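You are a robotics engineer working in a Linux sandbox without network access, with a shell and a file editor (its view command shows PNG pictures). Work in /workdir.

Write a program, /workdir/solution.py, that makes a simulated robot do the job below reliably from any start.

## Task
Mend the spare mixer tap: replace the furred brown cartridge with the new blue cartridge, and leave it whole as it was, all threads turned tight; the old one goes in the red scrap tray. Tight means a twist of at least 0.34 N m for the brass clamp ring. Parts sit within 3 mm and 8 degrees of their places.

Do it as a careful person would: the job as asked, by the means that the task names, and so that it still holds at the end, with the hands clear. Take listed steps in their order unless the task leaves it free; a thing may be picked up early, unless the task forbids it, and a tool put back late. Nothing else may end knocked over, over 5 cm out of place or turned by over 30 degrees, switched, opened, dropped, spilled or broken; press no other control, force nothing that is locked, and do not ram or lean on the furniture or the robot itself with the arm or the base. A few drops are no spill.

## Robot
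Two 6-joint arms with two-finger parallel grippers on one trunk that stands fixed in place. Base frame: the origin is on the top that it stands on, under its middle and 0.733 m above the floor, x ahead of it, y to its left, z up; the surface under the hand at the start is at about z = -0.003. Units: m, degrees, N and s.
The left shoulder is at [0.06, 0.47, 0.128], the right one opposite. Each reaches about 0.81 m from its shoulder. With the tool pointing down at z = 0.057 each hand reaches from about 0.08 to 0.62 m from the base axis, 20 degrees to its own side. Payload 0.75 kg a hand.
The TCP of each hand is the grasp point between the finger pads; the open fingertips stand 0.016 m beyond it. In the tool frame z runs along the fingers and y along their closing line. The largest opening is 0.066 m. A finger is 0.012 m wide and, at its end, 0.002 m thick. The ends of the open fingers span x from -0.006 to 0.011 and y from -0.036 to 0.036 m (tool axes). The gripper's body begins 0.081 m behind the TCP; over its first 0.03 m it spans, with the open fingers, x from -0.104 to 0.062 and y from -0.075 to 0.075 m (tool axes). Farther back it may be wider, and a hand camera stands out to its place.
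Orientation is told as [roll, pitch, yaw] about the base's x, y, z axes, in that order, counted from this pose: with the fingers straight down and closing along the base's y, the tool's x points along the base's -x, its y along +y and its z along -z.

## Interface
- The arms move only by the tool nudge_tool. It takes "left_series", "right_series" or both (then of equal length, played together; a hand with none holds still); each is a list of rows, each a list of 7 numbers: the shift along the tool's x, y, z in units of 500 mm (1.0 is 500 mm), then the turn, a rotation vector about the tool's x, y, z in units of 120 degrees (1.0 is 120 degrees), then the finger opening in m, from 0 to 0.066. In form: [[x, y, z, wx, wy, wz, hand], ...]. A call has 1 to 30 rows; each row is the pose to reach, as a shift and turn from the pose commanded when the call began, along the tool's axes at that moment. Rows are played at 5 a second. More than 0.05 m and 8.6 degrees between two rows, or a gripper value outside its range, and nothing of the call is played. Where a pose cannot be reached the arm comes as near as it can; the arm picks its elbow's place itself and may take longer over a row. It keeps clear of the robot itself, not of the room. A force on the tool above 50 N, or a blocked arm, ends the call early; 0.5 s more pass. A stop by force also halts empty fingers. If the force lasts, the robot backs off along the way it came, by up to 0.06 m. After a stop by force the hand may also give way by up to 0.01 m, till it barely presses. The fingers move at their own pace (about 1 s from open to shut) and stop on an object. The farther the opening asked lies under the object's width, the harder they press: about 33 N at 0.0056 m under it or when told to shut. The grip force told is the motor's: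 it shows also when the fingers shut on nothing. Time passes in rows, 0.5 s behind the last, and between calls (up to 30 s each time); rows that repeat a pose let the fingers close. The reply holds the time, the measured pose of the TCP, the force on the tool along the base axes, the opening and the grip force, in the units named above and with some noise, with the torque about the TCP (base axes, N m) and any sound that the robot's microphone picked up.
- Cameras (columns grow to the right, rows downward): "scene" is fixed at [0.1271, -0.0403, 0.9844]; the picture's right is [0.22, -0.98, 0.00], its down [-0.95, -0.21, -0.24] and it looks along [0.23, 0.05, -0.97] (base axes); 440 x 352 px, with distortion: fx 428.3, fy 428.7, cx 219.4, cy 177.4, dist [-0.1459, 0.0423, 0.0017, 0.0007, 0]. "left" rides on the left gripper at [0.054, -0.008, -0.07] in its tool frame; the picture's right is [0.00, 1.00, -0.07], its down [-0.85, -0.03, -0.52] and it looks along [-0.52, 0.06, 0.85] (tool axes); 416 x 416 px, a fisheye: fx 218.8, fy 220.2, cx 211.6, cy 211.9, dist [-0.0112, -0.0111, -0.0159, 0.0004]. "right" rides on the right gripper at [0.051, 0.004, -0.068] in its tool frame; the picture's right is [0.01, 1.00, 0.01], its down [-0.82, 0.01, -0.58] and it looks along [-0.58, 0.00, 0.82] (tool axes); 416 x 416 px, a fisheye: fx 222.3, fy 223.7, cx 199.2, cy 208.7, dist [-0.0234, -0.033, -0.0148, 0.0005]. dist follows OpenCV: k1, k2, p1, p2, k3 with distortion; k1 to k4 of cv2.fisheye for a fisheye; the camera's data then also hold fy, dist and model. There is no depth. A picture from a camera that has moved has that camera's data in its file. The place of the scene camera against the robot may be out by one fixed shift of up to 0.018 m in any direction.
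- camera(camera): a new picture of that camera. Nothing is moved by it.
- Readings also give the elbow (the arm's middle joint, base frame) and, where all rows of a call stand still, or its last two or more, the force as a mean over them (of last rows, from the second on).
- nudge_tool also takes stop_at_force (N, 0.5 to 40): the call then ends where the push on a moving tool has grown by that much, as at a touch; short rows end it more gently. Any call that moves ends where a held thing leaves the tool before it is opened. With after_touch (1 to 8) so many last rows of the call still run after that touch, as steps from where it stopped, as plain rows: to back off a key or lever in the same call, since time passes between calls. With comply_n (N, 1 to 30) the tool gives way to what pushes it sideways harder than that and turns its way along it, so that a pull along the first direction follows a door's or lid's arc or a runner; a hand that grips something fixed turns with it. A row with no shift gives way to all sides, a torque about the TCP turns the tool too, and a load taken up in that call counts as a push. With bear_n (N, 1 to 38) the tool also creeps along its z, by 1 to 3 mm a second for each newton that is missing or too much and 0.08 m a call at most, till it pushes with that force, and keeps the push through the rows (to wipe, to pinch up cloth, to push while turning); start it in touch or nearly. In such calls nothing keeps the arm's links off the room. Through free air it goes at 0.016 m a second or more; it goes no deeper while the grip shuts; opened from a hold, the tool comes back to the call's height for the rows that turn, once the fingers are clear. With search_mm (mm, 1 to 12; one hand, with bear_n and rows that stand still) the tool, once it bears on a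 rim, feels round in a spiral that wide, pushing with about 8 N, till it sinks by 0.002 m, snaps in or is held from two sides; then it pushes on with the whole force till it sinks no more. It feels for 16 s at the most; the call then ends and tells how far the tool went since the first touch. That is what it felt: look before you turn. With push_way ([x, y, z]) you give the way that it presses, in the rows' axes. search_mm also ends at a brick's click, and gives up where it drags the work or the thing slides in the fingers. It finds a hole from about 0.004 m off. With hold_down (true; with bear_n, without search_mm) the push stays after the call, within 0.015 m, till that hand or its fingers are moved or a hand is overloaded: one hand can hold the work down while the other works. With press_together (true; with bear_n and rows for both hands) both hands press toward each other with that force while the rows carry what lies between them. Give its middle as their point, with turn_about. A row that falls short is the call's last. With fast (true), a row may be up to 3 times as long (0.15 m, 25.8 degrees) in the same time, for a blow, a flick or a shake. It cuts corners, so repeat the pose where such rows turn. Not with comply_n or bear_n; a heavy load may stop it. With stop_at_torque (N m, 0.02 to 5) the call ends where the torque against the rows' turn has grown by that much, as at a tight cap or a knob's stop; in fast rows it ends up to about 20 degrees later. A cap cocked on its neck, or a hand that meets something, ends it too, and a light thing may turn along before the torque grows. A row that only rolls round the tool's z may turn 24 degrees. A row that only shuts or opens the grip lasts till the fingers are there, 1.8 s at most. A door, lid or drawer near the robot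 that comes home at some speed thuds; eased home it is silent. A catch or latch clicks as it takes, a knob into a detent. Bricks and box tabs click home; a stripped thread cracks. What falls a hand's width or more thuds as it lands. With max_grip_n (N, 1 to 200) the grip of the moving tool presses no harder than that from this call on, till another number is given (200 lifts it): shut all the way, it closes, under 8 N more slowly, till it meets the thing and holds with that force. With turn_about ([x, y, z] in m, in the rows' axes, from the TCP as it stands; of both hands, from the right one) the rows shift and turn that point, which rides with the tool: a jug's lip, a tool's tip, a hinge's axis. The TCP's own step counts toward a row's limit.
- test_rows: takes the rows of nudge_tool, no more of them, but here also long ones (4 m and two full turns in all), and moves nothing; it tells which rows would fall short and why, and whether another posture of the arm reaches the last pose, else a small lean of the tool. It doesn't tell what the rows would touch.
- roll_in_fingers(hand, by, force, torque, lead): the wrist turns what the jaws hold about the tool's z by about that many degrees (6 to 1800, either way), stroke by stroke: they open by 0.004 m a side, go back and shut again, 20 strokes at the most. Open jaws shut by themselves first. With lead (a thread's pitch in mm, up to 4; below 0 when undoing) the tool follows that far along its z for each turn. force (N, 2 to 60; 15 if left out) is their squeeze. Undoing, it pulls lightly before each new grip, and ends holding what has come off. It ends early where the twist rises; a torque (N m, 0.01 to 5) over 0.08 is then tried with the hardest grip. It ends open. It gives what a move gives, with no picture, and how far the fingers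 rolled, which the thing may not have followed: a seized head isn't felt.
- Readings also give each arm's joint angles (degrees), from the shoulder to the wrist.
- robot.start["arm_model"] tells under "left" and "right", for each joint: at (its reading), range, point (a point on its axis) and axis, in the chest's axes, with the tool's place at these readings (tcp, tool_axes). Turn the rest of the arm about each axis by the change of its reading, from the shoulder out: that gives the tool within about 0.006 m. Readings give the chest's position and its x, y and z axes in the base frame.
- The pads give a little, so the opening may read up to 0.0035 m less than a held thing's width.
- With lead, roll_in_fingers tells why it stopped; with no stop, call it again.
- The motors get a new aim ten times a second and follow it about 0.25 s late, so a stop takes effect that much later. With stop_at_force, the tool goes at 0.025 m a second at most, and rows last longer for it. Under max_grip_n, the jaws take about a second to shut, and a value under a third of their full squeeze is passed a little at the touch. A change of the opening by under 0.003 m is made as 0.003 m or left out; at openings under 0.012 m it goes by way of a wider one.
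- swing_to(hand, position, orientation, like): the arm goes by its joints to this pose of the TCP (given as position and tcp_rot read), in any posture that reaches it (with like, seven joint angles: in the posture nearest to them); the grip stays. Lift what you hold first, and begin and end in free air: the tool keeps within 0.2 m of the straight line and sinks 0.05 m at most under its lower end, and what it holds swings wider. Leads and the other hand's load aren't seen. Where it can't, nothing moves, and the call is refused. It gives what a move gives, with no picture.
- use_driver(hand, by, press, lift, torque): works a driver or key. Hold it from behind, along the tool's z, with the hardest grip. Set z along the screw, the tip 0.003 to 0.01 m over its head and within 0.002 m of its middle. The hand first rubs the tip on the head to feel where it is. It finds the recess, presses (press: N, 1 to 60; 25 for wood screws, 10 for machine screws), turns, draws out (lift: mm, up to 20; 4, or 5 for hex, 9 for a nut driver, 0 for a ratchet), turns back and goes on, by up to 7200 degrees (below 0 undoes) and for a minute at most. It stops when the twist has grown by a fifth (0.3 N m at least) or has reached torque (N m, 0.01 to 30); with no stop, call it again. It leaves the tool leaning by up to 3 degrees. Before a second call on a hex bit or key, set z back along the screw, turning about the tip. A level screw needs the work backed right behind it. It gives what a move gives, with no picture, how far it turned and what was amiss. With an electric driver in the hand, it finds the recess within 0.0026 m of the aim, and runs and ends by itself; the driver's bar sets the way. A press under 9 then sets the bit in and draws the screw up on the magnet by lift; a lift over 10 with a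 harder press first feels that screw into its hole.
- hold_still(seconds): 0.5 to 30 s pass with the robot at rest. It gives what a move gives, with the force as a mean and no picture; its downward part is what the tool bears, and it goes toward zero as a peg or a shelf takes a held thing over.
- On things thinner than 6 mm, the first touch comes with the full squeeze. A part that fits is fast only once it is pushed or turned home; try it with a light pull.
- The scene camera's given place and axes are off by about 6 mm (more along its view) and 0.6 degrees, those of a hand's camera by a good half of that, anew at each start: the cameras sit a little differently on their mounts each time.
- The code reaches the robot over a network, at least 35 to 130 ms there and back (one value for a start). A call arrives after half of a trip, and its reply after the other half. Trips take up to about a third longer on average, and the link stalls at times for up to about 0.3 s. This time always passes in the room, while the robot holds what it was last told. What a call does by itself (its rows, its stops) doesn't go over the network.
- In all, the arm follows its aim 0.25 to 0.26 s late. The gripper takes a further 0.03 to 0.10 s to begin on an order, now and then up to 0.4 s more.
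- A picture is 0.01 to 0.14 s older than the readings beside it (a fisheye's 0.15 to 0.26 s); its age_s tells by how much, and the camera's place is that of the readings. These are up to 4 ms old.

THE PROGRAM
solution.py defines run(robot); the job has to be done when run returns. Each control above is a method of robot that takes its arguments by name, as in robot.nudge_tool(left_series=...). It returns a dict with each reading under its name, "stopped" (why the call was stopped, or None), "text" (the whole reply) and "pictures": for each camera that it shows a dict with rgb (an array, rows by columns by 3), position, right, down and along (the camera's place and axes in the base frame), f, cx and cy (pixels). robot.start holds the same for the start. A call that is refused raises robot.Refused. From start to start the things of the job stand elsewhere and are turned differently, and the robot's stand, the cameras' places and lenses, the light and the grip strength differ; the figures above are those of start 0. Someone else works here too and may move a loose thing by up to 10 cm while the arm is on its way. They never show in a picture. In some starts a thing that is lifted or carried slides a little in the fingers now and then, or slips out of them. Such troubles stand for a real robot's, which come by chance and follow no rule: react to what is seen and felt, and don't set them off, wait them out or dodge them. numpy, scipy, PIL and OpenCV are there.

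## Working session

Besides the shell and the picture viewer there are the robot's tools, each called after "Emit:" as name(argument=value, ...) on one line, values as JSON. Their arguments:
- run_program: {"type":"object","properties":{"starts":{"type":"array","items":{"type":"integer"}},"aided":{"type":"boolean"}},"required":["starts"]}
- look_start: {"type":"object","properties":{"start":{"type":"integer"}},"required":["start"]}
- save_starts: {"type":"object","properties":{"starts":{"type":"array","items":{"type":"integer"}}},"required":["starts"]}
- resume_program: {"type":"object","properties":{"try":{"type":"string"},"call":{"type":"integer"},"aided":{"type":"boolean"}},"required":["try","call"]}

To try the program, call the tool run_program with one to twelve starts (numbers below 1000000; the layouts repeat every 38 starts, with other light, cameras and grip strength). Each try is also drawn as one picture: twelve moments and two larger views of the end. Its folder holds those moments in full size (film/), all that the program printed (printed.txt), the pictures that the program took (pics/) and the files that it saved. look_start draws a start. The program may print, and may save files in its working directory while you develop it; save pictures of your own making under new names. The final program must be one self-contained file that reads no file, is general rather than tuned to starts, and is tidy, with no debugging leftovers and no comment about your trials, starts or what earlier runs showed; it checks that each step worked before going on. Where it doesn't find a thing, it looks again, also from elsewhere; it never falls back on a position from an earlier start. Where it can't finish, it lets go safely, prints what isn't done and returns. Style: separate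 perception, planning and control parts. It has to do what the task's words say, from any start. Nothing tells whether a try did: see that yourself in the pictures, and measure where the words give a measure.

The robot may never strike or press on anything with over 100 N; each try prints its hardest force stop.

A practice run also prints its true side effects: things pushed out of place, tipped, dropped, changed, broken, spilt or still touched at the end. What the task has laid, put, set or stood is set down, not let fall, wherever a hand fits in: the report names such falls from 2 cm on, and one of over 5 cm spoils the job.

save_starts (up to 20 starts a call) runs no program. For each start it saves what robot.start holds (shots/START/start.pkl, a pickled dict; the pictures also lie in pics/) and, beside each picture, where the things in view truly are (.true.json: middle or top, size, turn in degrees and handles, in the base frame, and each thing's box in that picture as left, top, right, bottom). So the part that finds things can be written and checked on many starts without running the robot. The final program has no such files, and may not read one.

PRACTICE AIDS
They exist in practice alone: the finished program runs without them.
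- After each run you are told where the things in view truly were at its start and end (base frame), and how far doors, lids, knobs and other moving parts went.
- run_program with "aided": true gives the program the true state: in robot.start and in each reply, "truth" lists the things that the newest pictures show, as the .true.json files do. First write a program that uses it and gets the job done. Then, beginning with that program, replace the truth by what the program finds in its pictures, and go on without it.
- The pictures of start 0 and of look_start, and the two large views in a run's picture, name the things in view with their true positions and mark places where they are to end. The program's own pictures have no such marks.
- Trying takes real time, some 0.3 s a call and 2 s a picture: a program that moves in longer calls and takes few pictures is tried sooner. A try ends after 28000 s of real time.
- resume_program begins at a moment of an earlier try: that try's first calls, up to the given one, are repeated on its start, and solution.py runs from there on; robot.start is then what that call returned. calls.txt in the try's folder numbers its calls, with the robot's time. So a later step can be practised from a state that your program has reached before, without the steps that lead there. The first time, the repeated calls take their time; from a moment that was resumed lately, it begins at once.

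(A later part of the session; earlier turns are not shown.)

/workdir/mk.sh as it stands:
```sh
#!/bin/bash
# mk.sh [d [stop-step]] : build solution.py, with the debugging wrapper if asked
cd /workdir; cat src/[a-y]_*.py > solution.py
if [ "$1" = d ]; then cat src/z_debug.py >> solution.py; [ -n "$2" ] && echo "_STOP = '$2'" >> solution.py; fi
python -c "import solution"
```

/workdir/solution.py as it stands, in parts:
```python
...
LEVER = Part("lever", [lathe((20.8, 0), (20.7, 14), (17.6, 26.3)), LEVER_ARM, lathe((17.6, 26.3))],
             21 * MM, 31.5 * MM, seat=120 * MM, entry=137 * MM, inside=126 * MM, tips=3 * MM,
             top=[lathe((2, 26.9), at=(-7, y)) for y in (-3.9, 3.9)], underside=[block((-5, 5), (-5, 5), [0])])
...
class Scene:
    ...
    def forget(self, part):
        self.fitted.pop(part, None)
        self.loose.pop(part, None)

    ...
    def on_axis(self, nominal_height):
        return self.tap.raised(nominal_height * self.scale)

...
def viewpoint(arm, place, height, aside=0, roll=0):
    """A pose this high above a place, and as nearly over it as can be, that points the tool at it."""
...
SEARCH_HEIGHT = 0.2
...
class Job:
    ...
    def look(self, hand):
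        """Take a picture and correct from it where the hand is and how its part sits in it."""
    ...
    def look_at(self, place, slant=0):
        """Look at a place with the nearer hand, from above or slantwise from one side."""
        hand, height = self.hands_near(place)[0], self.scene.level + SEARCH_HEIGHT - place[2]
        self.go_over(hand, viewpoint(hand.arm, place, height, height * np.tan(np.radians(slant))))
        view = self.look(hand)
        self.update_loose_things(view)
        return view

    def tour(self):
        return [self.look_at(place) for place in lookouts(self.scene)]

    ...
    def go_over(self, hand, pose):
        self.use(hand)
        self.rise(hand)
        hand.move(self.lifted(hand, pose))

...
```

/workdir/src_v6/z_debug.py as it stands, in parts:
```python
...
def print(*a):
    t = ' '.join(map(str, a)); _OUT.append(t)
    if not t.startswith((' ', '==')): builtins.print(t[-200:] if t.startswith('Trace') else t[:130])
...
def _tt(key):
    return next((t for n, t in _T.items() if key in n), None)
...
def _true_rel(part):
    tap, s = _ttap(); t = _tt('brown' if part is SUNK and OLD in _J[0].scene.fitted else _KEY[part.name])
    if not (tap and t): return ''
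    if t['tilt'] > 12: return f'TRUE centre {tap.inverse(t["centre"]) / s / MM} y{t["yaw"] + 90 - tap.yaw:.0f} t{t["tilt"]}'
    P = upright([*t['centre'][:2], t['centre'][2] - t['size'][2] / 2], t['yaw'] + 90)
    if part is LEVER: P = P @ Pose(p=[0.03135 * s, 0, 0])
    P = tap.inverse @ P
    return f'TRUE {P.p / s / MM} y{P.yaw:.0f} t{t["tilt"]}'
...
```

```bash
cd /workdir && cat src/b_view.py src/c_scene.py | sed -n 1,440p
```

```text
# ======================================================================================
# Perception: pictures
# ======================================================================================

class View:
    """A fisheye picture with the camera's pose as it was read and as it is believed to be."""
    ANGLE_LIMIT = 1.15

    def __init__(self, picture):
        self.rgb = np.asarray(picture["rgb"], np.float32)
        self.focal = np.array([picture["f"], picture["fy"]])
        self.centre = np.array([picture["cx"], picture["cy"]])
        self.lens = np.r_[np.array(picture["dist"])[::-1], 1.0]
        axes = np.array([picture["right"], picture["down"], picture["along"]]).T
        self.read = Pose(Rotation.from_matrix(axes).as_matrix(), picture["position"])
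        self.pose = self.read
        rows, columns = np.indices(self.rgb.shape[:2])
        radius = flat_length((np.stack([columns, rows], -1) - self.centre) / self.focal)
        self.border = radius > self.distort(np.radians(63))
        self.hidden = self.border.copy()
        logs = np.log(cv2.GaussianBlur(self.rgb, (0, 0), 1.0) + 12.0)
        self.tint = np.stack([logs[..., 1] - logs[..., 0], logs[..., 1] - logs[..., 2], logs.mean(-1)], -1)
        self.red = (self.tint[..., 0] < -0.55) & (self.tint[..., 1] < -0.8 * self.tint[..., 0])
        self.blue = self.tint[..., 0] - self.tint[..., 1] > 0.55
        self.off_board = None

    def distort(self, angle):
        inner = np.minimum(angle, self.ANGLE_LIMIT)
        return inner * np.polyval(self.lens, inner * inner) + 0.5 * (angle - inner)

    def project(self, points, pose=None):
        pose = pose or self.pose
        local = (points - pose.p) @ pose.R
        across = np.hypot(local[..., 0], local[..., 1]) + 1e-12
        stretch = self.distort(np.arctan2(across, local[..., 2])) / across
        return local[..., :2] * stretch[..., None] * self.focal + self.centre

    def cover(self, pieces, margin=1):
        """Mask of the pixels that convex pieces cover."""
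        mask = np.zeros(self.hidden.shape, np.uint8)
        for piece in pieces:
            pixels = np.round(np.clip(self.project(piece), -2000, 2000)).astype(np.int32)
            cv2.fillConvexPoly(mask, cv2.convexHull(pixels), 1)
        return cv2.dilate(mask, np.ones((2 * margin + 1,) * 2, np.uint8)) > 0

    @cached_property
    def edges(self):
        """Per pixel, the edge's normal at twice its angle; the length is near 1 on a clear edge."""
        smooth = cv2.GaussianBlur(np.sqrt(self.rgb + 10), (0, 0), 0.8)
        gradient = cv2.Scharr(smooth, -1, 1, 0) / 32 + 1j * cv2.Scharr(smooth, -1, 0, 1) / 32
        doubled = (gradient ** 2).sum(-1)
        strength = np.sqrt(np.abs(doubled)).astype(np.float32) + 1e-6
        doubled /= strength * (cv2.dilate(strength, np.ones((5, 5))) + 0.25)
        return np.stack([doubled.real, doubled.imag], -1).astype(np.float32)

    def learn_board_colour(self, points):
        """Set off_board, below 1 where a pixel has the commonest greenish tint among these points."""
        pixels = self.project(points)[None]
        tints = sample(self.tint, pixels)[sample(~self.hidden, pixels) > 0.99]
        tints = tints[(tints[:, 2] > np.log(55)) & (tints[:, 2] < np.log(215))]
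        if len(tints) < 20:
            self.off_board = np.full(self.hidden.shape, 9.0)
            return
        spread = np.array([0.03, 0.04, 0.2])
        seeds = tints[::5]
        density = np.exp(-0.5 * (((seeds[:, None] - tints) / spread) ** 2).sum(-1)).sum(1)
        mode = seeds[np.argmax(density * np.exp(8 * seeds[:, :2].min(1)))]
        for _ in range(4):
            mode = np.average(tints, axis=0, weights=np.exp(-0.5 * (((tints - mode) / spread) ** 2).sum(-1)))
        d = self.tint - mode
        shade = d[..., 2] / np.where(d[..., 2] > 0, min(0.4, 0.6 * (np.log(267) - mode[2])), 0.75)
        self.off_board = np.sqrt((d[..., 0] / 0.075) ** 2 + (d[..., 1] / 0.11) ** 2 + shade ** 2)

    def board_votes(self, points):
        """+1 where the bare board shows at a grid of points, -1 where something else does, else 0."""
        return sample(np.clip((0.9 - self.off_board) / 0.3, -1, 1) * ~self.hidden, self.project(points))


def sample(image, pixels):
    pixels = np.asarray(pixels, np.float32)
    return cv2.remap(np.asarray(image, np.float32), pixels[..., 0], pixels[..., 1], cv2.INTER_LINEAR)


def edge_normals(view, points, tangents, inward, pose=None):
    """Pixels of edge points and their normals in the picture, pointing against `inward`."""
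    pixels = view.project(points, pose)
    normals = unit(view.project(points + 1e-4 * tangents, pose) - pixels)[:, ::-1] * [-1, 1]
    towards = view.project(points + 1e-4 * inward, pose) - pixels
    return pixels, -normals * np.sign((towards * normals).sum(1, keepdims=True))


def find_edges(view, unlike, hidden, pixels, normals, reach):
    """Search along the normals for where a colour ends (`unlike` rises past 1): found, pixels."""
    steps = np.arange(-reach - 5, reach + 5.01, 0.5)
    lines = pixels[:, None] + steps[None, :, None] * normals[:, None]
    along = (normals[:, ::-1] * [-1, 1])[:, None]
    colours = sum(sample(view.rgb, lines + k * along) for k in (-1, 0, 0, 1))
    slope = np.linalg.norm(ndimage.gaussian_filter1d(colours, 1.2, axis=1, order=1), axis=2)
    alike = np.clip((1.1 - sample(unlike, lines)) / 0.5, 0, 1)
    drop = ndimage.correlate1d(alike, np.r_[np.ones(6), np.zeros(5), -np.ones(6)] / 6, axis=1, mode="nearest")
    blocked = ndimage.maximum_filter1d(sample(~hidden, lines) < 0.99, 13, axis=1)
    drop[blocked | (np.abs(steps) > reach)] = -1
    each = np.arange(len(pixels))
    best = np.argmax(drop - 0.15 * (steps / reach) ** 2, axis=1)
    found = drop[each, best] > 0.6
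    best = np.argmax(slope * (np.abs(steps - steps[best, None]) <= 2), axis=1).clip(1, len(steps) - 2)
    before, peak, after = (slope[each, best + k] for k in (-1, 0, 1))
    found &= (peak >= before) & (peak >= after)
    offsets = steps[best] + 0.25 * (before - after) / np.minimum(before - 2 * peak + after, -1e-6)
    return found, pixels + offsets[:, None] * normals


def calibrate_mount(view, mount, opening):
    """Correct the camera's pose on the tool from the outline of the open fingers."""
    points, tangents, inward = [], [], []
    for side, (start, end, way_in, count) in itertools.product((-1, 1), FINGER_LINES):
        start, end = MM * np.array([start, end]) * [1, side, 1] + [0, side * opening / 2, 0]
        points += list(np.linspace(start, end, count))
        tangents += [unit(end - start)] * count
        inward += [way_in] * count
    edges = np.array(points), np.array(tangents), np.array(inward)
    points = edges[0]

    light = cv2.GaussianBlur(view.rgb.max(-1), (0, 0), 0.7)
    logs = np.log(cv2.GaussianBlur(light, (0, 0), 1.0) + 10)
    normals = edge_normals(view, *edges, mount)[1]
    shifts = block(*[range(-10, 11)] * 3)
    pixels, out = view.project(points[::2] - shifts[:, None], mount), 2.5 * normals[::2]
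    contrast = np.clip(sample(logs, pixels + out) - sample(logs, pixels - out), -0.3, 0.7).mean(1)
    change = np.r_[shifts[np.argmax(contrast)], np.zeros(4)]

    inside = view.project(points, mount.moved(change[:3])) - 4 * normals
    dark = np.percentile(sample(light, inside[None]), 70)
    unlike = np.clip((light - dark) / (0.4 * dark + 8), 0, 9)
    for reach in (5, 3):
        pixels, normals = edge_normals(view, *edges, mount.moved(change[:3], change[3:6]))
        found, pixels = find_edges(view, unlike, view.border, pixels, normals, reach)

        def misfit(x):
            gaps = ((view.project(points, mount.moved(x[:3], x[3:6])) - pixels) * normals).sum(1)
            return np.r_[gaps[found] + x[6], 75 * x[:3], 67 * reach * x[3:6], reach * x[6]]

        change = least_squares(misfit, change, loss="soft_l1", f_scale=reach / 10,
                               x_scale=[MM] * 3 + [0.005] * 3 + [0.3]).x
    return mount.moved(change[:3], change[3:6])


# ======================================================================================
# Perception: the board and the tap
# ======================================================================================

def rectangle_edges(pose, sides, height, count=40):
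    """Points, tangents and outward normals round a level rectangle."""
    tangents = np.roll(SIDE_NORMALS, -1, axis=0)
    points = [SIDE_NORMALS[k] * sides[k] + height * UP
              + np.linspace(3 * MM - sides[k - 1], sides[(k + 1) % 4] - 3 * MM, count)[:, None] * tangents[k]
              for k in range(4)]
    return (pose(np.vstack(points)), np.repeat(tangents, count, 0) @ pose.R.T,
            np.repeat(SIDE_NORMALS, count, 0) @ pose.R.T)


@dataclass
class Scene:
    """What is known of the work. The tap's frame stands on the board, with the spout along -x.

    A loose part is listed with its pose, a fitted one with its offset from its seat.
    """
    tap: Pose
    scale: float = 1.0
    board: Pose = None
    board_sides: np.ndarray = None
    tray: Pose = None
    tray_sides: np.ndarray = None
    fitted: dict = field(default_factory=lambda: dict.fromkeys([OLD, RING, COVER, LEVER], Pose()))
    loose: dict = field(default_factory=dict)

    @property
    def level(self):
        return self.tap.p[2]

    def knows(self, part):
        return part in self.fitted or part in self.loose

    def put(self, part, pose):
        """List a part that was found with this pose, as fitted if it sits on the tap."""
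        self.forget(part)
        if flat_length(pose.p - self.tap.p) < 15 * MM and pose.p[2] > self.on_axis(part.seat / 2).p[2]:
            self.fitted[part] = self.on_axis(part.seat).inverse @ pose
        else:
            self.loose[part] = pose

    def forget(self, part):
        self.fitted.pop(part, None)
        self.loose.pop(part, None)

    def without(self, part):
        rest = replace(self, fitted=dict(self.fitted), loose=dict(self.loose))
        rest.forget(part)
        return rest

    def placed(self, pieces, pose):
        return [pose(piece * self.scale) for piece in pieces]

    def body(self, part, pose):
        return pose(np.vstack(part.pieces) * self.scale)

    def bulk(self, part, pose):
        """The middle of a part's widest piece."""
        return pose(part.pieces[0].mean(0) * self.scale)

    def on_axis(self, nominal_height):
        return self.tap.raised(nominal_height * self.scale)

    def tap_pieces(self):
        pieces = self.placed(TAP_BODY, self.tap)
        for part, offset in self.fitted.items():
            pieces += self.placed(part.pieces, self.on_axis(part.seat) @ offset)
        return pieces

    def loose_pieces(self):
        return [piece for part, pose in self.loose.items() for piece in self.placed(part.pieces, pose)]

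    def tray_pieces(self):
        """The tray's floor and its four walls."""
        if self.tray is None:
            return []
        floor, rim = (rectangle_edges(self.tray, self.tray_sides, z, 4)[0] for z in (0, TRAY_RIM))
        return [floor, *np.hstack([floor.reshape(4, 4, 3), rim.reshape(4, 4, 3)])]

    def leaflet_pieces(self):
        """Tiles of the slope behind the board on which the leaflet may stand."""
        slope = self.board @ Pose(turn("y", 31), [self.board_sides[0] + 20 * MM, 0, 0])
        return [slope(block([0], (y, y + 70), (z, z + 110))) for y in range(-350, 350, 70) for z in (0, 110, 220)]

    def obstacles(self, but, floor=-1.0):
        """The clearance from all things but one, as far as they stand above a floor."""
        others = self.without(but)
        pieces = others.tap_pieces() + others.loose_pieces() + self.tray_pieces() + self.placed([PLATE], self.tap)
        things = np.vstack([cloud(pieces, 1000), cloud(self.leaflet_pieces(), 100)])
        return clearance(things[things[:, 2] > floor])

    def ground(self, points):
        """The height of what lies under some points: the bench, the board, the plate or the tray's floor."""
        heights = np.full(np.shape(points)[:-1], -BOARD_THICKNESS)
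        for frame, sides, top in [(self.board, self.board_sides, 0), (self.tray, self.tray_sides, TRAY_FLOOR),
                                  (self.tap, PLATE_SIDES * self.scale, PLATE_TOP * self.scale)]:
            if frame:
                heights[(sides - frame.inverse(points) @ SIDE_NORMALS.T).min(-1) > 3 * MM] = top
        return self.level + heights

    def at_rest(self, part, pose, righted=15):
        """The pose in which a part lies on the ground; on flat ground it is righted from this much tilt."""
        if pose.tilt < righted and np.ptp(self.ground(pose(part.pieces[0] * self.scale))) == 0:
            pose = upright(pose.p, pose.yaw)
        body = self.body(part, pose)
        return pose.raised((self.ground(body) - body[:, 2]).max())

    def in_tray(self, part):
        if self.tray is None or part not in self.loose:
            return False
        points = self.body(part, self.tray.inverse @ self.loose[part])
        return np.all(points @ SIDE_NORMALS.T < self.tray_sides + 3 * MM) and points[:, 2].min() < TRAY_RIM / 2

    def board_points(self):
        if self.board is None:
            return self.tap(flat_grid(np.linspace(-0.17, 0.1, 30), np.linspace(-0.26, 0.26, 50))).reshape(-1, 3)
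        ahead, left, behind, right = self.board_sides
        return self.board(flat_grid(np.linspace(-behind, ahead, 30), np.linspace(-right, left, 60))).reshape(-1, 3)

    def board_margin(self, points):
        """How far inside the board's edge the points lie."""
        return (self.board_sides - self.board.inverse(points) @ SIDE_NORMALS.T).min(-1)

    def edges(self, change=np.zeros(8)):
        """Edges of the bare board (round the plate first) with the way into it, after a trial change."""
        tap = self.tap.moved([*change[:2], 0], change[2] * UP)
        plate = rectangle_edges(tap, PLATE_SIDES * self.scale, PLATE_TOP * self.scale)
        if self.board is None:
            return plate
        points, tangents, outward = rectangle_edges(self.board.moved(rotation=change[3] * UP),
                                                    self.board_sides + change[4:], 0)
        return tuple(map(np.vstack, zip(plate, (points, tangents, -outward))))

    def apply(self, change):
        self.tap = self.tap.moved([*change[:2], 0], change[2] * UP)
        if self.board is not None:
            self.board = self.board.moved(rotation=change[3] * UP)
            self.board_sides = self.board_sides + change[4:]


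def adjust(scene, views, reaches, camera_doubt, tap_doubt=(1e-6, 1e-4), board_doubt=(1e-6, 1e-4)):
    """Fit the cameras, the tap and the board to the edges seen; each doubt is (metres, degrees).

    Returns how many points of the plate's and of the board's edge were in view and how many fit.
    """
    doubt = np.r_[[tap_doubt[0]] * 2, np.radians([tap_doubt[1], board_doubt[1]]), [board_doubt[0]] * 4,
                  np.tile(np.repeat([camera_doubt[0], np.radians(camera_doubt[1])], 3), len(views))]
    total = np.zeros(len(doubt))
    for reach in reaches:
        matches = []
        for view in views:
            hidden = view.hidden | view.cover(scene.tap_pieces() + scene.loose_pieces() + scene.tray_pieces())
            pixels, normals = edge_normals(view, *scene.edges())
            in_view = sample(~ndimage.maximum_filter(hidden, 9, cval=True, mode="constant"), pixels[None])[0] > 0.99
            matches.append((in_view, normals, *find_edges(view, view.off_board, hidden, pixels, normals, reach)))

        def gaps(x):
            points = scene.edges(x[:8])[0]
            return np.array([((view.project(points, view.pose.moved(c[:3], c[3:])) - pixels) * normals).sum(1)
                             for view, c, (_, normals, _, pixels) in zip(views, x[8:].reshape(-1, 6), matches)])

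        found = np.array([match[2] for match in matches])
        change = np.zeros(len(doubt))
        start = gaps(change)[found]
        slopes = np.array([(gaps(step)[found] - start) / 1e-6 for step in 1e-6 * np.eye(len(doubt))]).T
        for softness in np.geomspace(reach, max(0.5, reach / 8), 8):
            weights = 2 / (1 + ((start + slopes @ change) / softness) ** 2)
            change = -np.linalg.solve(slopes.T * weights @ slopes + np.diag(doubt ** -2.0),
                                      slopes.T * weights @ start + total / doubt ** 2)
        fits = found & (np.abs(gaps(change)) < 1)
        total += change
        scene.apply(change[:8])
        for view, c in zip(views, change[8:].reshape(-1, 6)):
            view.pose = view.pose.moved(c[:3], c[3:])
    in_view = np.array([match[0] for match in matches]) | fits
    return [flags.reshape(len(views), -1, 160).sum((0, 2)) for flags in (in_view, fits)]


def search_plate(view, level, scales):
    """The tap's pose and scale from the plate-shaped gap in the board's colour."""
    cell = 4 * MM
    span = np.arange(-100, 101) * cell
    stencil = flat_grid(span[65:-65], span[65:-65])
    spout = (stencil[..., 0] < 0) & (np.abs(stencil[..., 1]) < 20 * MM)
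    best = (-np.inf, None, None)
    for yaw in range(-45, 46, 3):
        points = upright([0.35, 0, level + PLATE_TOP], yaw)(flat_grid(span, span))
        votes = view.board_votes(points) * sample(~view.red, view.project(points))
        for scale in scales:
            outside = (stencil @ SIDE_NORMALS.T - PLATE_SIDES * scale).max(-1)
            rim, band = (outside < 0) & (outside > -16 * MM), (outside > 0) & (outside < 16 * MM) & ~spout
            template = band / band.sum() - 0.7 * rim / rim.sum() - 0.5 * (outside < 0) / (outside < 0).sum()
            scores = cv2.filter2D(votes, -1, template, borderType=cv2.BORDER_CONSTANT)
            if scores.max() > best[0]:
                x, y, _ = points.reshape(-1, 3)[scores.argmax()]
                best = (scores.max(), upright([x, y, level], yaw), scale)
    return best[1:]


def search_board(scene, views):
    """Set the board's rectangle roughly, from views that are placed against the tap."""
    xs, ys = np.arange(-0.28, 0.28, 4 * MM), np.arange(-0.42, 0.42, 4 * MM)
    best = -np.inf
    for yaw in range(-30, 31, 2):
        board = upright(scene.tap.p, scene.tap.yaw + yaw)
        votes = np.clip(sum(np.maximum(view.board_votes(board(flat_grid(xs, ys))), -0.5) for view in views), -1, 1)
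        rows, columns = slice(len(xs) // 2 - 30, len(xs) // 2 + 15), None
        for _ in range(2):
            columns = widest_run(votes[rows].sum(0), 45)
            rows = widest_run(votes[:, columns].sum(1), 15)
        if votes[rows, columns].sum() > best:
            best = votes[rows, columns].sum()
            scene.board = board
            scene.board_sides = np.array([xs[rows][-1], ys[columns][-1], -xs[rows][0], -ys[columns][0]]) + 2 * MM


def widest_run(profile, least):
    """The stretch with the largest sum that reaches at least so far to both sides of the middle."""
    low, high = len(profile) // 2 - least, len(profile) // 2 + least
    return slice(low - np.argmax(np.cumsum(profile[low::-1])), high + np.argmax(np.cumsum(profile[high:])) + 1)


def register(view):
    """Place a view against a tap of nominal size at the origin; returns the plate's rough middle, or None."""
    view.learn_board_colour(flat_grid(np.linspace(0.2, 0.42, 30), np.linspace(-0.25, 0.25, 60)).reshape(-1, 3))
    scene = Scene(*search_plate(view, 0.0, (0.86, 0.93, 1.0, 1.07, 1.14)))
    view.learn_board_colour(scene.board_points())
    in_view, fits = adjust(scene, [view], (8, 5, 3), camera_doubt=(0.02, 3))
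    relative = scene.tap.inverse @ view.pose
    view.pose = Pose(relative.R, relative.p / scene.scale)
    return scene.tap(PLATE.mean(0)) if fits[0] >= max(45, 0.55 * in_view[0]) else None


def survey(shots):
    """Build the scene from registered views, given as (view, arm, joints, camera mount).

    The cameras' travel gives its scale, and the same fit gives the arms' errors.
    """
    views = [shot[0] for shot in shots]
    arms = list(dict.fromkeys(shot[1] for shot in shots))
    scene = Scene(Pose())
    search_board(scene, views)
    adjust(scene, views, (12, 8, 5, 3), camera_doubt=(0.02, 3), board_doubt=(0.02, 3))

    def misfit(x):
        scene.tap, scene.scale = upright(x[:3], x[3]), x[4]
        terms = []
        for arm, errors in zip(arms, x[5:].reshape(-1, 9)):
            arm.errors = errors
            terms.append(errors / np.r_[np.radians([1, 1, 1, 2, 2, 4]), [3 * MM] * 3])
        for view, arm, joints, mount in shots:
            seen = scene.tap @ Pose(view.pose.R, view.pose.p * scene.scale)
            terms.append(seen.gap(arm.true_pose(joints) @ mount) / np.repeat([MM, np.radians(0.4)], 3))
        return np.concatenate(terms)

    x = np.r_[0.35, 0, 0, 0, 1, np.zeros(9 * len(arms))]
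    for loss in ("soft_l1", "cauchy"):
        x = least_squares(misfit, x, loss=loss, f_scale=2, x_scale="jac").x
    strays = np.linalg.norm(misfit(x)[9 * len(arms):].reshape(-1, 6), axis=1)
    if strays.max() > 6:
        if len(shots) < 7:
            raise Failure("the views of the tap do not agree")
        return survey([shot for shot, stray in zip(shots, strays) if stray < strays.max()])
    scene.board = scene.tap @ scene.board
    scene.board_sides = scene.board_sides * scene.scale
    for view in views:
        view.pose = scene.tap @ Pose(view.pose.R, view.pose.p * scene.scale)
    return scene


def track(scene, view):
    """Correct a view's pose, and the tap's if it has slid; tells whether the tap was seen well."""
    believed, tap = view.pose, scene.tap
    view.learn_board_colour(scene.board_points())
    for attempt in range(3):
        view.pose, scene.tap = believed, tap
        if attempt == 2:
            scene.tap = search_plate(view, scene.level, [scene.scale])[0]
        in_view, fits = adjust(scene, [view], (22, 10, 5, 3) if attempt else (8, 4, 3),
                               camera_doubt=(4 * MM, 1.0) if attempt else (1.5 * MM, 0.3),
                               tap_doubt=(10 * MM, 5) if attempt else (0.7 * MM, 0.5))
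        if in_view[0] < 45:
            scene.tap = tap
            return False
        if fits[0] >= 0.6 * in_view[0]:
            return True
    view.pose, scene.tap = believed, tap
    return False
```

View /workdir/runs/051_start140/film.png

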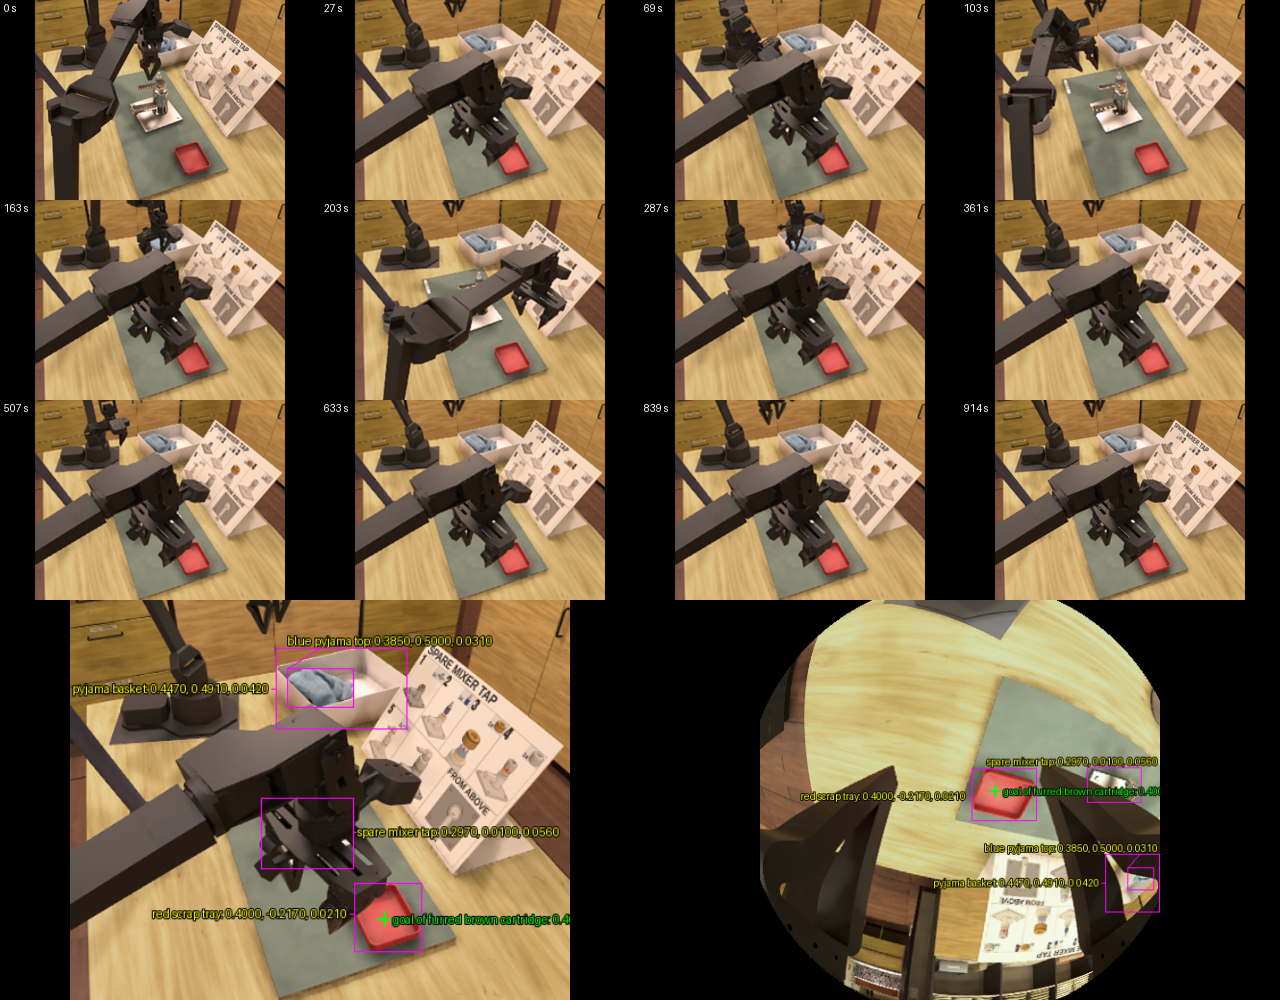

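```bash
cd /workdir && ls runs/051_start140/pics | grep png | tr '\n' ' '; echo; sed -n 150,175p runs/051_start140/calls.txt | cut -c1-160; cat mont.py; cat lib.py; cat t35.py; cat src/z_debug.py
```

```text
000_left.png 000_right.png 000_scene.png 016_left.png 020_left.png 024_left.png 029_left.png 033_left.png 043_right.png 047_right.png 051_right.png 056_right.png 060_right.png 067_left.png 070_left.png 075_left.png 079_left.png 087_right.png 090_right.png 094_right.png 097_right.png 107_left.png 116_left.png 132_left.png 166_left.png 169_left.png 174_left.png 177_left.png 184_right.png 188_right.png 191_right.png 194_right.png 200_left.png 204_left.png 208_left.png 211_left.png 216_left.png 219_left.png 226_right.png 229_right.png 232_right.png 236_right.png 241_left.png 245_left.png 252_left.png 256_left.png 260_left.png 263_left.png 270_right.png 273_right.png 276_right.png 279_right.png 285_left.png 288_left.png 293_left.png 296_left.png 300_left.png 303_left.png 310_right.png 313_right.png 316_right.png 319_right.png 325_left.png 328_left.png 336_left.png 339_left.png 343_left.png 346_left.png 353_right.png 356_right.png 359_right.png 362_right.png 368_left.png 371_left.png 374_left.png 377_left.png 381_left.png 384_left.png 391_right.png 394_right.png 397_right.png 400_right.png 406_left.png 409_left.png 
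150 333.9 s nudge_tool
151 335.1 s hold_still
152 335.2 s camera
153 340.3 s nudge_tool
154 341.5 s hold_still
155 341.6 s camera
156 346.5 s nudge_tool
157 347.7 s hold_still
158 347.8 s camera
159 354.6 s nudge_tool
160 355.7 s hold_still
161 355.9 s camera
162 360.8 s nudge_tool
163 367.6 s nudge_tool
164 373.3 s nudge_tool
165 374.4 s hold_still
166 374.5 s camera
167 381.2 s nudge_tool
168 382.4 s hold_still
169 382.5 s camera
170 391.0 s nudge_tool
171 391.8 s nudge_tool
172 392.9 s hold_still
173 393.1 s camera
174 397.7 s nudge_tool
175 398.9 s hold_still
import sys, cv2, numpy as np
def mont(files, out, cols=3, scale=1.0, crop=None, label=True):
    ims=[]
    for f in files:
        im=cv2.imread(f) if isinstance(f,str) else f
        if crop: im=im[crop[1]:crop[3],crop[0]:crop[2]]
        im=cv2.resize(im,None,fx=scale,fy=scale,interpolation=cv2.INTER_CUBIC if scale>=1 else cv2.INTER_AREA)
        if label and isinstance(f,str): cv2.putText(im,'/'.join(f.split('/')[-3:]).replace('/pics','').replace('.png',''),(3,12),0,0.42,(0,255,255),1)
        ims.append(im)
    h=max(i.shape[0] for i in ims); w=max(i.shape[1] for i in ims)
    rows=(len(ims)+cols-1)//cols
    M=np.zeros((rows*h,cols*w,3),np.uint8)
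    for k,i in enumerate(ims): M[k//cols*h:k//cols*h+i.shape[0],k%cols*w:k%cols*w+i.shape[1]]=i
    cv2.imwrite(out,M)
if __name__=='__main__':
    out=sys.argv[1]; cols=int(sys.argv[2]); sc=float(sys.argv[3]); fs=sys.argv[4:]; crop=None
    if fs[0].startswith('c='): crop=[int(x) for x in fs[0][2:].split(',')]; fs=fs[1:]
    mont(fs,out,cols,sc,crop)
import glob,pickle,json,sys,time
for _f in sorted(glob.glob('/workdir/src/[a-y]_*.py')): exec(compile(open(_f).read(),_f,'exec'))
sys.path.insert(0,'/workdir')
from mont import mont
np.set_printoptions(precision=2,suppress=True,linewidth=200)
def shot(s):
    d=pickle.load(open(f'/workdir/shots/{s}/start.pkl','rb')); T={}
    for c in ['scene','left','right']:
        for t in json.load(open(f'/workdir/shots/{s}/pics/000_{c}.true.json'))['things']:
            if 'centre' in t: T[t['name']]=t
    return d,T
def true_tap(T):
    t=T['spare mixer tap']; s=sum(t['size'])/0.42; return upright([*t['centre'][:2],t['foot_top_z'][0]],t['yaw']+90)@Pose(p=[0.03023*s,0,0]),s
def canvas(v,K=2): return cv2.resize(v.rgb[...,::-1].astype(np.uint8),None,fx=K,fy=K,interpolation=cv2.INTER_CUBIC)
def dots(im,uv,K=2,col=(0,0,255),r=1):
    for p in np.reshape(uv,(-1,2)): cv2.circle(im,tuple(np.round((np.clip(p,-99,999)+0.5)*K-0.5).astype(int)),r,col,-1)
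    return im
def label(im,t): cv2.putText(im,str(t),(3,14),0,0.5,(0,255,255),1); return im
_logs={}
def logged(run,i):
    if run not in _logs: _logs[run]=pickle.load(open(f'/workdir/runs/{run:03d}_start0/log.pkl','rb'))
    e=_logs[run][i]; v=View(e['pic']); tool=Pose(*e['tool']); v.pose=tool@Pose(*e['cam']); return v,tool,e
def overlay(v,part,sc,pose,size=400,txt='',pad=12):
    uv=v.project(np.vstack([pose(p*sc) for p in part.pieces])); c=(uv.min(0)+uv.max(0))/2; h=(uv.max(0)-uv.min(0)).max()/2+pad; K=size/2/h
    im=cv2.warpAffine(v.rgb[...,::-1].astype(np.uint8),np.array([[K,0,size/2-K*c[0]],[0,K,size/2-K*c[1]]]),(size,size),flags=cv2.INTER_CUBIC)
    for p in v.project(outline(v,part,sc,pose)[0]): cv2.circle(im,tuple(np.round((p-c)*K+size/2).astype(int)),1,(255,0,255),-1)
    return label(im,txt)
PARTS={p.name:p for p in (OLD,NEW,SUNK,COLLAR,RING,COVER,LEVER)}
def dbg(run,s): return pickle.load(open(f'/workdir/runs/{run:03d}_start{s}/dbg.pkl','rb'))
def unsnap(d):
    P=lambda x: x and Pose(*x)
    return Scene(P(d['tap']),d['scale'],P(d['board']),d['board_sides'],P(d['tray']),d['tray_sides'],{PARTS[n]:(P(d['fitted'][n]) if isinstance(d['fitted'],dict) else Pose()) for n in d['fitted']},{PARTS[n]:P(p) for n,p in d['loose'].items()})
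def eview(e,after=False):
    v=View(e['pic']); tool=Pose(*e['tool']); v.pose=tool@Pose(*e['mount']); v.hidden|=v.cover([tool(p) for p in finger_pieces(e['width']+2*MM)],0)
    if after and 'after' in e: v.pose=Pose(*e['after'])
    return v
from lib import *
D=dbg(int(sys.argv[1]),int(sys.argv[2])); ims=[]
for i in map(int,sys.argv[3:]):
    e=D['log'][i]; v=eview(e,True); sc=unsnap(e.get('scene_after',e['scene'])); im=canvas(v,1.2); dots(im,v.project(sc.edges()[0]),1.2,r=1); ims.append(label(im,i))
mont(ims,'v/a.png',3)


# ---------------- debugging wrapper (not in the final program)
import pickle, time, copy, traceback
np.set_printoptions(precision=1, suppress=True, linewidth=220)
import builtins
_OUT = []
def print(*a):
    t = ' '.join(map(str, a)); _OUT.append(t)
    if not t.startswith((' ', '==')): builtins.print(t[-200:] if t.startswith('Trace') else t[:130])
_LOG = []; _T = {}; _J = []; _CALLS = []; _TR = []
_KEY = {'old cartridge': 'brown', 'new cartridge': 'new blue', 'cartridge in the bore': 'new blue', "cartridge's collar": 'new blue', 'clamp ring': 'ring', 'cover': 'cover', 'lever': 'lever'}
def _pp(P): return None if P is None else (P.R, P.p)
def _snap(sc):
    return sc and dict(tap=_pp(sc.tap), scale=sc.scale, board=_pp(sc.board), board_sides=sc.board_sides, tray=_pp(sc.tray), tray_sides=sc.tray_sides,
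                       fitted={p.name: _pp(q) for p, q in sc.fitted.items()}, loose={p.name: _pp(q) for p, q in sc.loose.items()})
def _tt(key):
    return next((t for n, t in _T.items() if key in n), None)
def _ttap():
    t = _tt('spare mixer')
    if not t: return None, None
    s = sum(t['size']) / 0.42
    return upright([*t['centre'][:2], t['foot_top_z'][0]], t['yaw'] + 90) @ Pose(p=[0.03023 * s, 0, 0]), s
def _true_rel(part):
    tap, s = _ttap(); t = _tt('brown' if part is SUNK and OLD in _J[0].scene.fitted else _KEY[part.name])
    if not (tap and t): return ''
    if t['tilt'] > 12: return f'TRUE centre {tap.inverse(t["centre"]) / s / MM} y{t["yaw"] + 90 - tap.yaw:.0f} t{t["tilt"]}'
    P = upright([*t['centre'][:2], t['centre'][2] - t['size'][2] / 2], t['yaw'] + 90)
    if part is LEVER: P = P @ Pose(p=[0.03135 * s, 0, 0])
    P = tap.inverse @ P
    return f'TRUE {P.p / s / MM} y{P.yaw:.0f} t{t["tilt"]}'
def _rel(P):
    sc = _J[0].scene; P = sc.tap.inverse @ P
    return f'{P.p / sc.scale / MM} y{P.yaw:.1f} t{P.tilt:.1f}'
class _Robot:
    def __init__(s, r): s.r = r; s.start = r.start; s.Refused = r.Refused; s.n = 0; s.t = 0
    def __getattr__(s, name):
        def call(**kw):
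            rep = getattr(s.r, name)(**kw); s.n += 1; s.t = rep.get('time', s.t)
            if name == 'camera':
                _T.clear(); _T.update({t['name']: t for t in rep.get('truth') or [] if 'centre' in t})
                _LOG.append(dict(side=kw['camera'], pic=rep['pictures'][kw['camera']], truth=dict(_T), call=s.n))
            else:
                s.last = rep
                if rep.get('heard') or rep['stopped']: print(f'      !! call {s.n} t={s.t}', rep.get('heard') or '', rep['stopped'] or '')
            return rep
        return call
def _wrap(owner, name, after=None, before=None):
    f = getattr(owner, name) if owner else globals()[name]
    def g(*a, **k):
        c = before(*a, **k) if before else None
        r = f(*a, **k)
        if after: after(r, c, *a, **k)
        return r
    if owner: setattr(owner, name, g)
    else: globals()[name] = g
def _b_pic(r, c, h):
    _LOG[-1].update(joints=h.joints, tool=_pp(h.pose), mount=_pp(h.mount), width=h.width, held=h.held and h.held.name, in_hand=_pp(h.in_hand), scene=_snap(_J[0].scene))
_wrap(Hand, 'picture', _b_pic)
_wrap(Hand, 'read', lambda r, c, h, rep: hasattr(h, 'command') and _CALLS.append(dict(n=h.robot.n, side=h.side, q=h.joints, c=h.command, p=h.pose.p, tip=h.pose(h.tip), F=rep[h.side + '_contact_force'], T=rep[h.side + '_ft_torque'], w=h.width, held=h.held and h.held.name)))
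_wrap(None, 'adjust', lambda r, c, *a, **k: _TR.append(f'{r[1]}/{r[0]}'))
_wrap(None, 'measure_held', lambda r, c, *a, **k: _TR.append(f'held {r[1]:.2f} d{r[0] and (r[0].p - a[4].p) / MM}'))
def _a_look(v, c, j, h, *a, **k):
    g = c[0].gap(h.pose); t = c[1].gap(j.scene.tap); _LOG[-1].update(after=_pp(v.pose), scene_after=_snap(j.scene), in_hand_after=_pp(h.in_hand))
    print(f'   look#{len(_LOG) - 1} c{h.robot.n} {h.side[0]} d{g[:3] / MM}{np.degrees(g[3:])} tap{t[:2] / MM}{np.degrees(t[5]):.1f}', *_TR,
          f'| {_rel(h.part_pose)} {_true_rel(h.held)}' if h.held else '')
_wrap(Job, 'look', _a_look, lambda j, h, *a, **k: (_TR.clear(), h.pose, j.scene.tap)[1:])
_wrap(Job, 'still_there', lambda r, c, j, v, p: print('   still', p.name, r, _rel(j.scene.loose[p]), _true_rel(p), *_SH), lambda *a: _SH.clear())
_wrap(None, 'find_new_cartridge', lambda r, c, sc, v: r and print('   new', _rel(r), _true_rel(NEW), *_SH), lambda *a: _SH.clear())
def _a_found(r, c, sc, vs, p, place=None):
    print('   FALLEN' if place is not None else '   ONTAP', f'#{len(_LOG) - 1}', p.name, '' if place is None else _rel(Pose(p=place)), '->', r[0] and _rel(r[0]), f'{r[1]:.2f}', _true_rel(p))
    _LOG[-1].update(search=(p.name, place, _snap(sc)))
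_wrap(None, 'find_fallen', _a_found); _wrap(None, 'find_on_tap', _a_found)
_wrap(None, 'changed_places', lambda r, c, *a: print('   changed', *[_rel(Pose(p=p))[:-10] for p in r]))
_wrap(Job, 'pick_up', None, lambda j, h, p, g: print('   PICK', h.side, p.name, f'spin {g.yaw:.0f} slant {180 - g.tilt:.0f}', np.degrees(h.arm.joints_for(j.scene.loose[p] @ g))))
_wrap(None, 'parking_place', lambda r, c, sc, arm, p, ih, *a: print('   PLACE', _rel(r), np.degrees(arm.joints_for(r @ ih.inverse)), f'{time.process_time() - c:.1f}s'), lambda *a: time.process_time())
_wrap(Job, 'push_free', None, lambda j, h, p, path: print('   PICK by pushing', h.side, p.name, _rel(path[0]), '->', _rel(path[-1])))
_SH = []
_wrap(None, 'with_slot_known', lambda r, c, *a: print('   slot', _rel(r), _true_rel(NEW)))
_wrap(None, 'fit_outline', lambda r, c, *a, **k: _SH.append(f'{r[1]:.2f}'))
def _a_tray(r, c, sc, v):
    tap, s = _ttap(); t = _tt('tray')
    print('   tray', r and (_rel(r[0]), r[1][:2] / MM), tap and t and tap.inverse(t['centre']) / s / MM)
_wrap(None, 'find_tray', _a_tray)
def _a_slide(r, c, h, goal, *a, **k):
    C = _CALLS[c:]; sc = _J[0].scene; dz = - sc.level
    print(f'   slide c{h.robot.n} {r} n{len(C)} r{h.arm.bearing(goal.p)[0]:.2f} to {(goal(h.tip)[2] + dz) / sc.scale / MM:.0f} xs{np.degrees(h.extra_slack)} dev{max([flat_length(x["tip"] - goal(h.tip)) for x in C] + [0]) / MM:.1f} el{np.degrees(C[-1]["q"][2] - _CALLS[c - 1]["q"][2]) if C else 0:.1f}:',
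          *[f'{(x["tip"][2] + dz) / sc.scale / MM:.1f}/{np.degrees(x["c"] - x["q"])[1]:.1f}' for x in C[-(5 if r else 10):]], f'F{C[-1]["F"]}' if C else '')
_wrap(Hand, 'slide', _a_slide, lambda *a, **k: len(_CALLS))
_wrap(Hand, 'settle', lambda r, c, h, g, tol: len(_CALLS) - c > 5 and print(f'   settle n{len(_CALLS) - c} {(g(h.tip) - h.pose(h.tip))[:2] / MM}'), lambda *a, **k: len(_CALLS))
_wrap(Hand, 'grip', lambda r, c, h, p, s: print(f'   grip {p.name} {r} w{h.width / MM:.1f} ratio {h.width / 2 / p.radius / (_ttap()[1] or s):.3f}', _true_rel(p)))
_wrap(Hand, 'roll', lambda r, c, h, d, *a, **k: h.opening == 0 and print(f'   roll {d:.0f} {r} yaw {h.pose.yaw:.1f} T{h.twist} z{h.pose.p[2] / MM:.1f} lead{np.degrees(h.lead)}'))
_wrap(Job, 'inspect', lambda r, c, j, h, p, *a: print('   inspect', p.name, r, f'dz{j.scene.fitted[p].p[2] / MM:.1f} y{j.scene.fitted[p].yaw:.1f}', *_SH, _true_rel(p)), lambda *a: _SH.clear())
def _a_move(r, c, h, goal):
    g = h.pose.gap(goal)
    if np.linalg.norm(g[:3]) > 12 * MM or np.degrees(np.linalg.norm(g[3:])) > 4: print(f'   MOVE SHORT c{h.robot.n}', goal.p / MM, g[:3] / MM, np.degrees(g[3:]), 'q', np.degrees(h.joints), 'lead', np.degrees(h.lead), h.robot.last['text'][:150].replace('\n', ' '))
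_wrap(Hand, 'move', _a_move)
def _a_survey(sc, c, shots):
    tap, s = _ttap()
    print('   survey', sc.tap.p / MM, round(sc.tap.yaw, 1), f'scale {sc.scale:.4f}', sc.board_sides / MM, tap and f'TRUE {tap.p / MM} {tap.yaw:.0f} {s:.4f} ratio {sc.scale / s:.4f}', len(shots))
    for a in dict.fromkeys(x[1] for x in shots): print('     errors', np.degrees(a.errors[:6]), a.errors[6:] / MM)
    print('     resid', np.array([np.linalg.norm(v.pose.gap(a.true_pose(q) @ m)[:3]) / MM for v, a, q, m in shots]))
_wrap(None, 'survey', _a_survey)
_steps = Job.steps
_STATES = {}; _RESUME = None; _EXPERIMENT = None
_PARTS = {p.name: p for p in (OLD, NEW, SUNK, COLLAR, RING, COVER, LEVER)}
import io, base64
_BIG = {}
def _dump(j):
    def plain(o):
        if isinstance(o, Part): return ('@part', o.name)
        if isinstance(o, _Robot): return ('@robot',)
        if isinstance(o, Hand) and o.side in seen: return ('@hand', o.side)
        if isinstance(o, Hand): seen.add(o.side)
        if type(o).__name__ in ('Job', 'Hand', 'Arm', 'Scene', 'Pose'): return ('@obj', type(o).__name__, {k: plain(v) for k, v in vars(o).items() if k != 'troubles'})
        if isinstance(o, dict): return ('@dict', [(plain(k), plain(v)) for k, v in o.items()])
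        if isinstance(o, (list, tuple)): return ('@list', [plain(v) for v in o])
        if isinstance(o, np.ndarray) and o.size > 9999: return _BIG.setdefault(id(o), o.astype(np.float16))
        return copy.deepcopy(o)
    seen = set(); return plain(j)
def _load(o, robot, hands):
    if isinstance(o, np.ndarray) and o.dtype == np.float16: return o.astype(np.float32)
    if not isinstance(o, tuple): return o
    if o[0] == '@part': return _PARTS[o[1]]
    if o[0] == '@robot': return robot
    if o[0] == '@hand': return hands[o[1]]
    if o[0] == '@dict': return {_load(k, robot, hands): _load(v, robot, hands) for k, v in o[1]}
    if o[0] == '@list': return [_load(v, robot, hands) for v in o[1]]
    x = hands[o[2]['side']] if o[1] == 'Hand' else _J[0] if o[1] == 'Job' else Scene(None) if o[1] == 'Scene' else object.__new__(globals()[o[1]])
    vars(x).update({k: _load(v, robot, hands) for k, v in o[2].items()}); return x
def _named(j):
    _J.append(j); steps = _steps(j)
    def mk(n, f):
        def g():
            _STATES[n] = (j.left.robot.n, _dump(j))
            print(f'== {n} (call {j.left.robot.n}, t {j.left.robot.t}, cpu {time.process_time():.0f})')
            if _EXPERIMENT and _EXPERIMENT[0] in n: _EXPERIMENT[1](j); raise SystemExit
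            f()
            if _STOP and _STOP in n: raise SystemExit
        return n, g
    if _RESUME:
        name, (j.left.robot.n, state) = pickle.loads(base64.b64decode(_RESUME))
        _load(state, j.left.robot, dict(left=j.left, right=j.right)); steps = steps[[n for n, f in steps].index(name):]
    return [mk(n, f) for n, f in steps]
Job.steps = _named
def _halt(j):
    h = j.active; h.held = None; h.set_fingers(FULL_OPENING); j.rise(h)
    for a in (0.05, -0.05): h.move(viewpoint(h.arm, j.scene.tap.p + [0, 0.05 * h.outward, 0], 0.24, a)); j.look(h)
    r = h.robot.r.camera(camera='scene'); _T.update({t['name']: t for t in r.get('truth') or [] if 'centre' in t})
_read = Hand.read
def _rd(h, rep):
    part = getattr(h, 'held', None)
    try: _read(h, rep)
    except Dropped:
        where = _rel(h.part_pose)
        if _HALT: _halt(_J[0])
        print('DROP', part.name, 'at', where, _true_rel(part) if _HALT else '')
        raise SystemExit if _HALT else Dropped(part.name + ' dropped')
Hand.read = _rd
_HALT = False
_run = run
_STOP = None
def run(robot):
    r = _Robot(robot)
    if _RESUME: r.start = dict(robot.start, pictures={s: robot.camera(camera=s)['pictures'][s] for s in ('left', 'right')})
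    try: _run(r)
    except SystemExit: pass
    except Exception: print(traceback.format_exc())
    finally:
        print(' END calls', r.n, 'pics', len(_LOG), 't', r.t); open('dbg.txt', 'w').write('\n'.join(_OUT) + '\n')
        pickle.dump(dict(log=_LOG, calls=_CALLS, states=_STATES, start={k: v for k, v in robot.start.items()}), open('dbg.pkl', 'wb'))
```

```bash
cd /workdir && python mont.py v/a.png 3 1.0 runs/051_start140/pics/{132,166,174,177,200,204}_left.png; sed -n 95,125p runs/051_start140/calls.txt | tr '\n' ';'; grep -n camera runs/051_start140/calls.txt | head -36 | cut -d' ' -f1 | cut -d: -f2| tr '\n' ' '
```

```text
95 247.0 s swing_to;96 247.9 s swing_to;97 248.7 s swing_to;98 249.6 s swing_to;99 250.4 s swing_to;100 251.3 s swing_to;101 252.1 s swing_to;102 253.0 s swing_to;103 253.8 s swing_to;104 254.9 s hold_still;105 255.0 s camera;106 255.9 s swing_to;107 256.8 s swing_to;108 257.6 s swing_to;109 258.4 s swing_to;110 259.3 s swing_to;111 260.1 s swing_to;112 260.9 s swing_to;113 261.8 s swing_to;114 262.6 s swing_to;115 263.4 s swing_to;116 264.3 s swing_to;117 265.1 s swing_to;118 266.0 s swing_to;119 267.7 s nudge_tool;120 268.6 s swing_to;121 269.4 s swing_to;122 270.3 s swing_to;123 271.1 s swing_to;124 271.9 s swing_to;125 272.8 s swing_to;10 13 16 20 23 30 33 36 40 43 48 51 55 58 64 67 70 73 81 90 105 136 139 143 146 152 155 158 161 166 169 173 176 180 183 189 
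```

View /workdir/v/a.png

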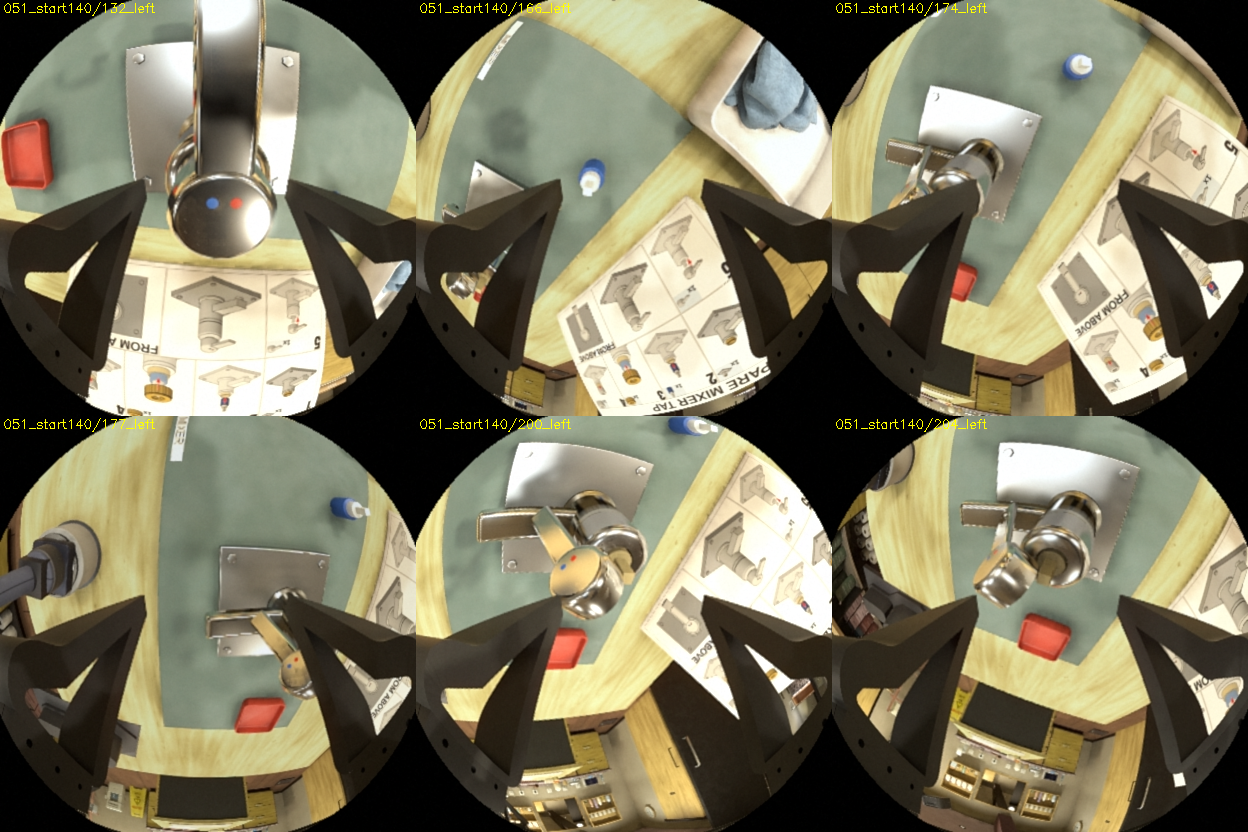

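```bash
cd /workdir && rm -rf src_v7 && cp -r src src_v7 && sed -n 126,137p runs/051_start140/calls.txt | tr '\n' ';'; ./mk.sh d "take off the lever" && cat >> solution.py <<'EOF'
def _exp(j):
    j.scene.forget(LEVER)
    for h in j.hands:
        for slant in (-30, 0, 30):
            place = j.scene.tap([-0.03, 0, 0.1]); height = j.scene.level + SEARCH_HEIGHT - place[2]
            j.go_over(h, viewpoint(h.arm, place, height, height * np.tan(np.radians(slant)))); j.look(h)
    for s in (-20, 20): j.look_at(j.scene.on_axis(LEVER.entry).p, s)
    j.tour()
    print('TRUE', _true_rel(LEVER), _tt('lever'))
_EXPERIMENT = ('take off the lever', _exp)
_run0 = _run
def _run(r):
    r.start = dict(r.r.start, pictures={s: r.r.camera(camera=s)['pictures'][s] for s in ('left', 'right')}); _run0(r)
EOF
```

```text
126 273.6 s swing_to;127 274.5 s swing_to;128 275.3 s swing_to;129 276.1 s swing_to;130 276.9 s swing_to;131 279.0 s nudge_tool;132 280.6 s nudge_tool;133 287.4 s nudge_tool;134 292.3 s nudge_tool;135 293.4 s hold_still;136 293.5 s camera;137 298.2 s nudge_tool;
```

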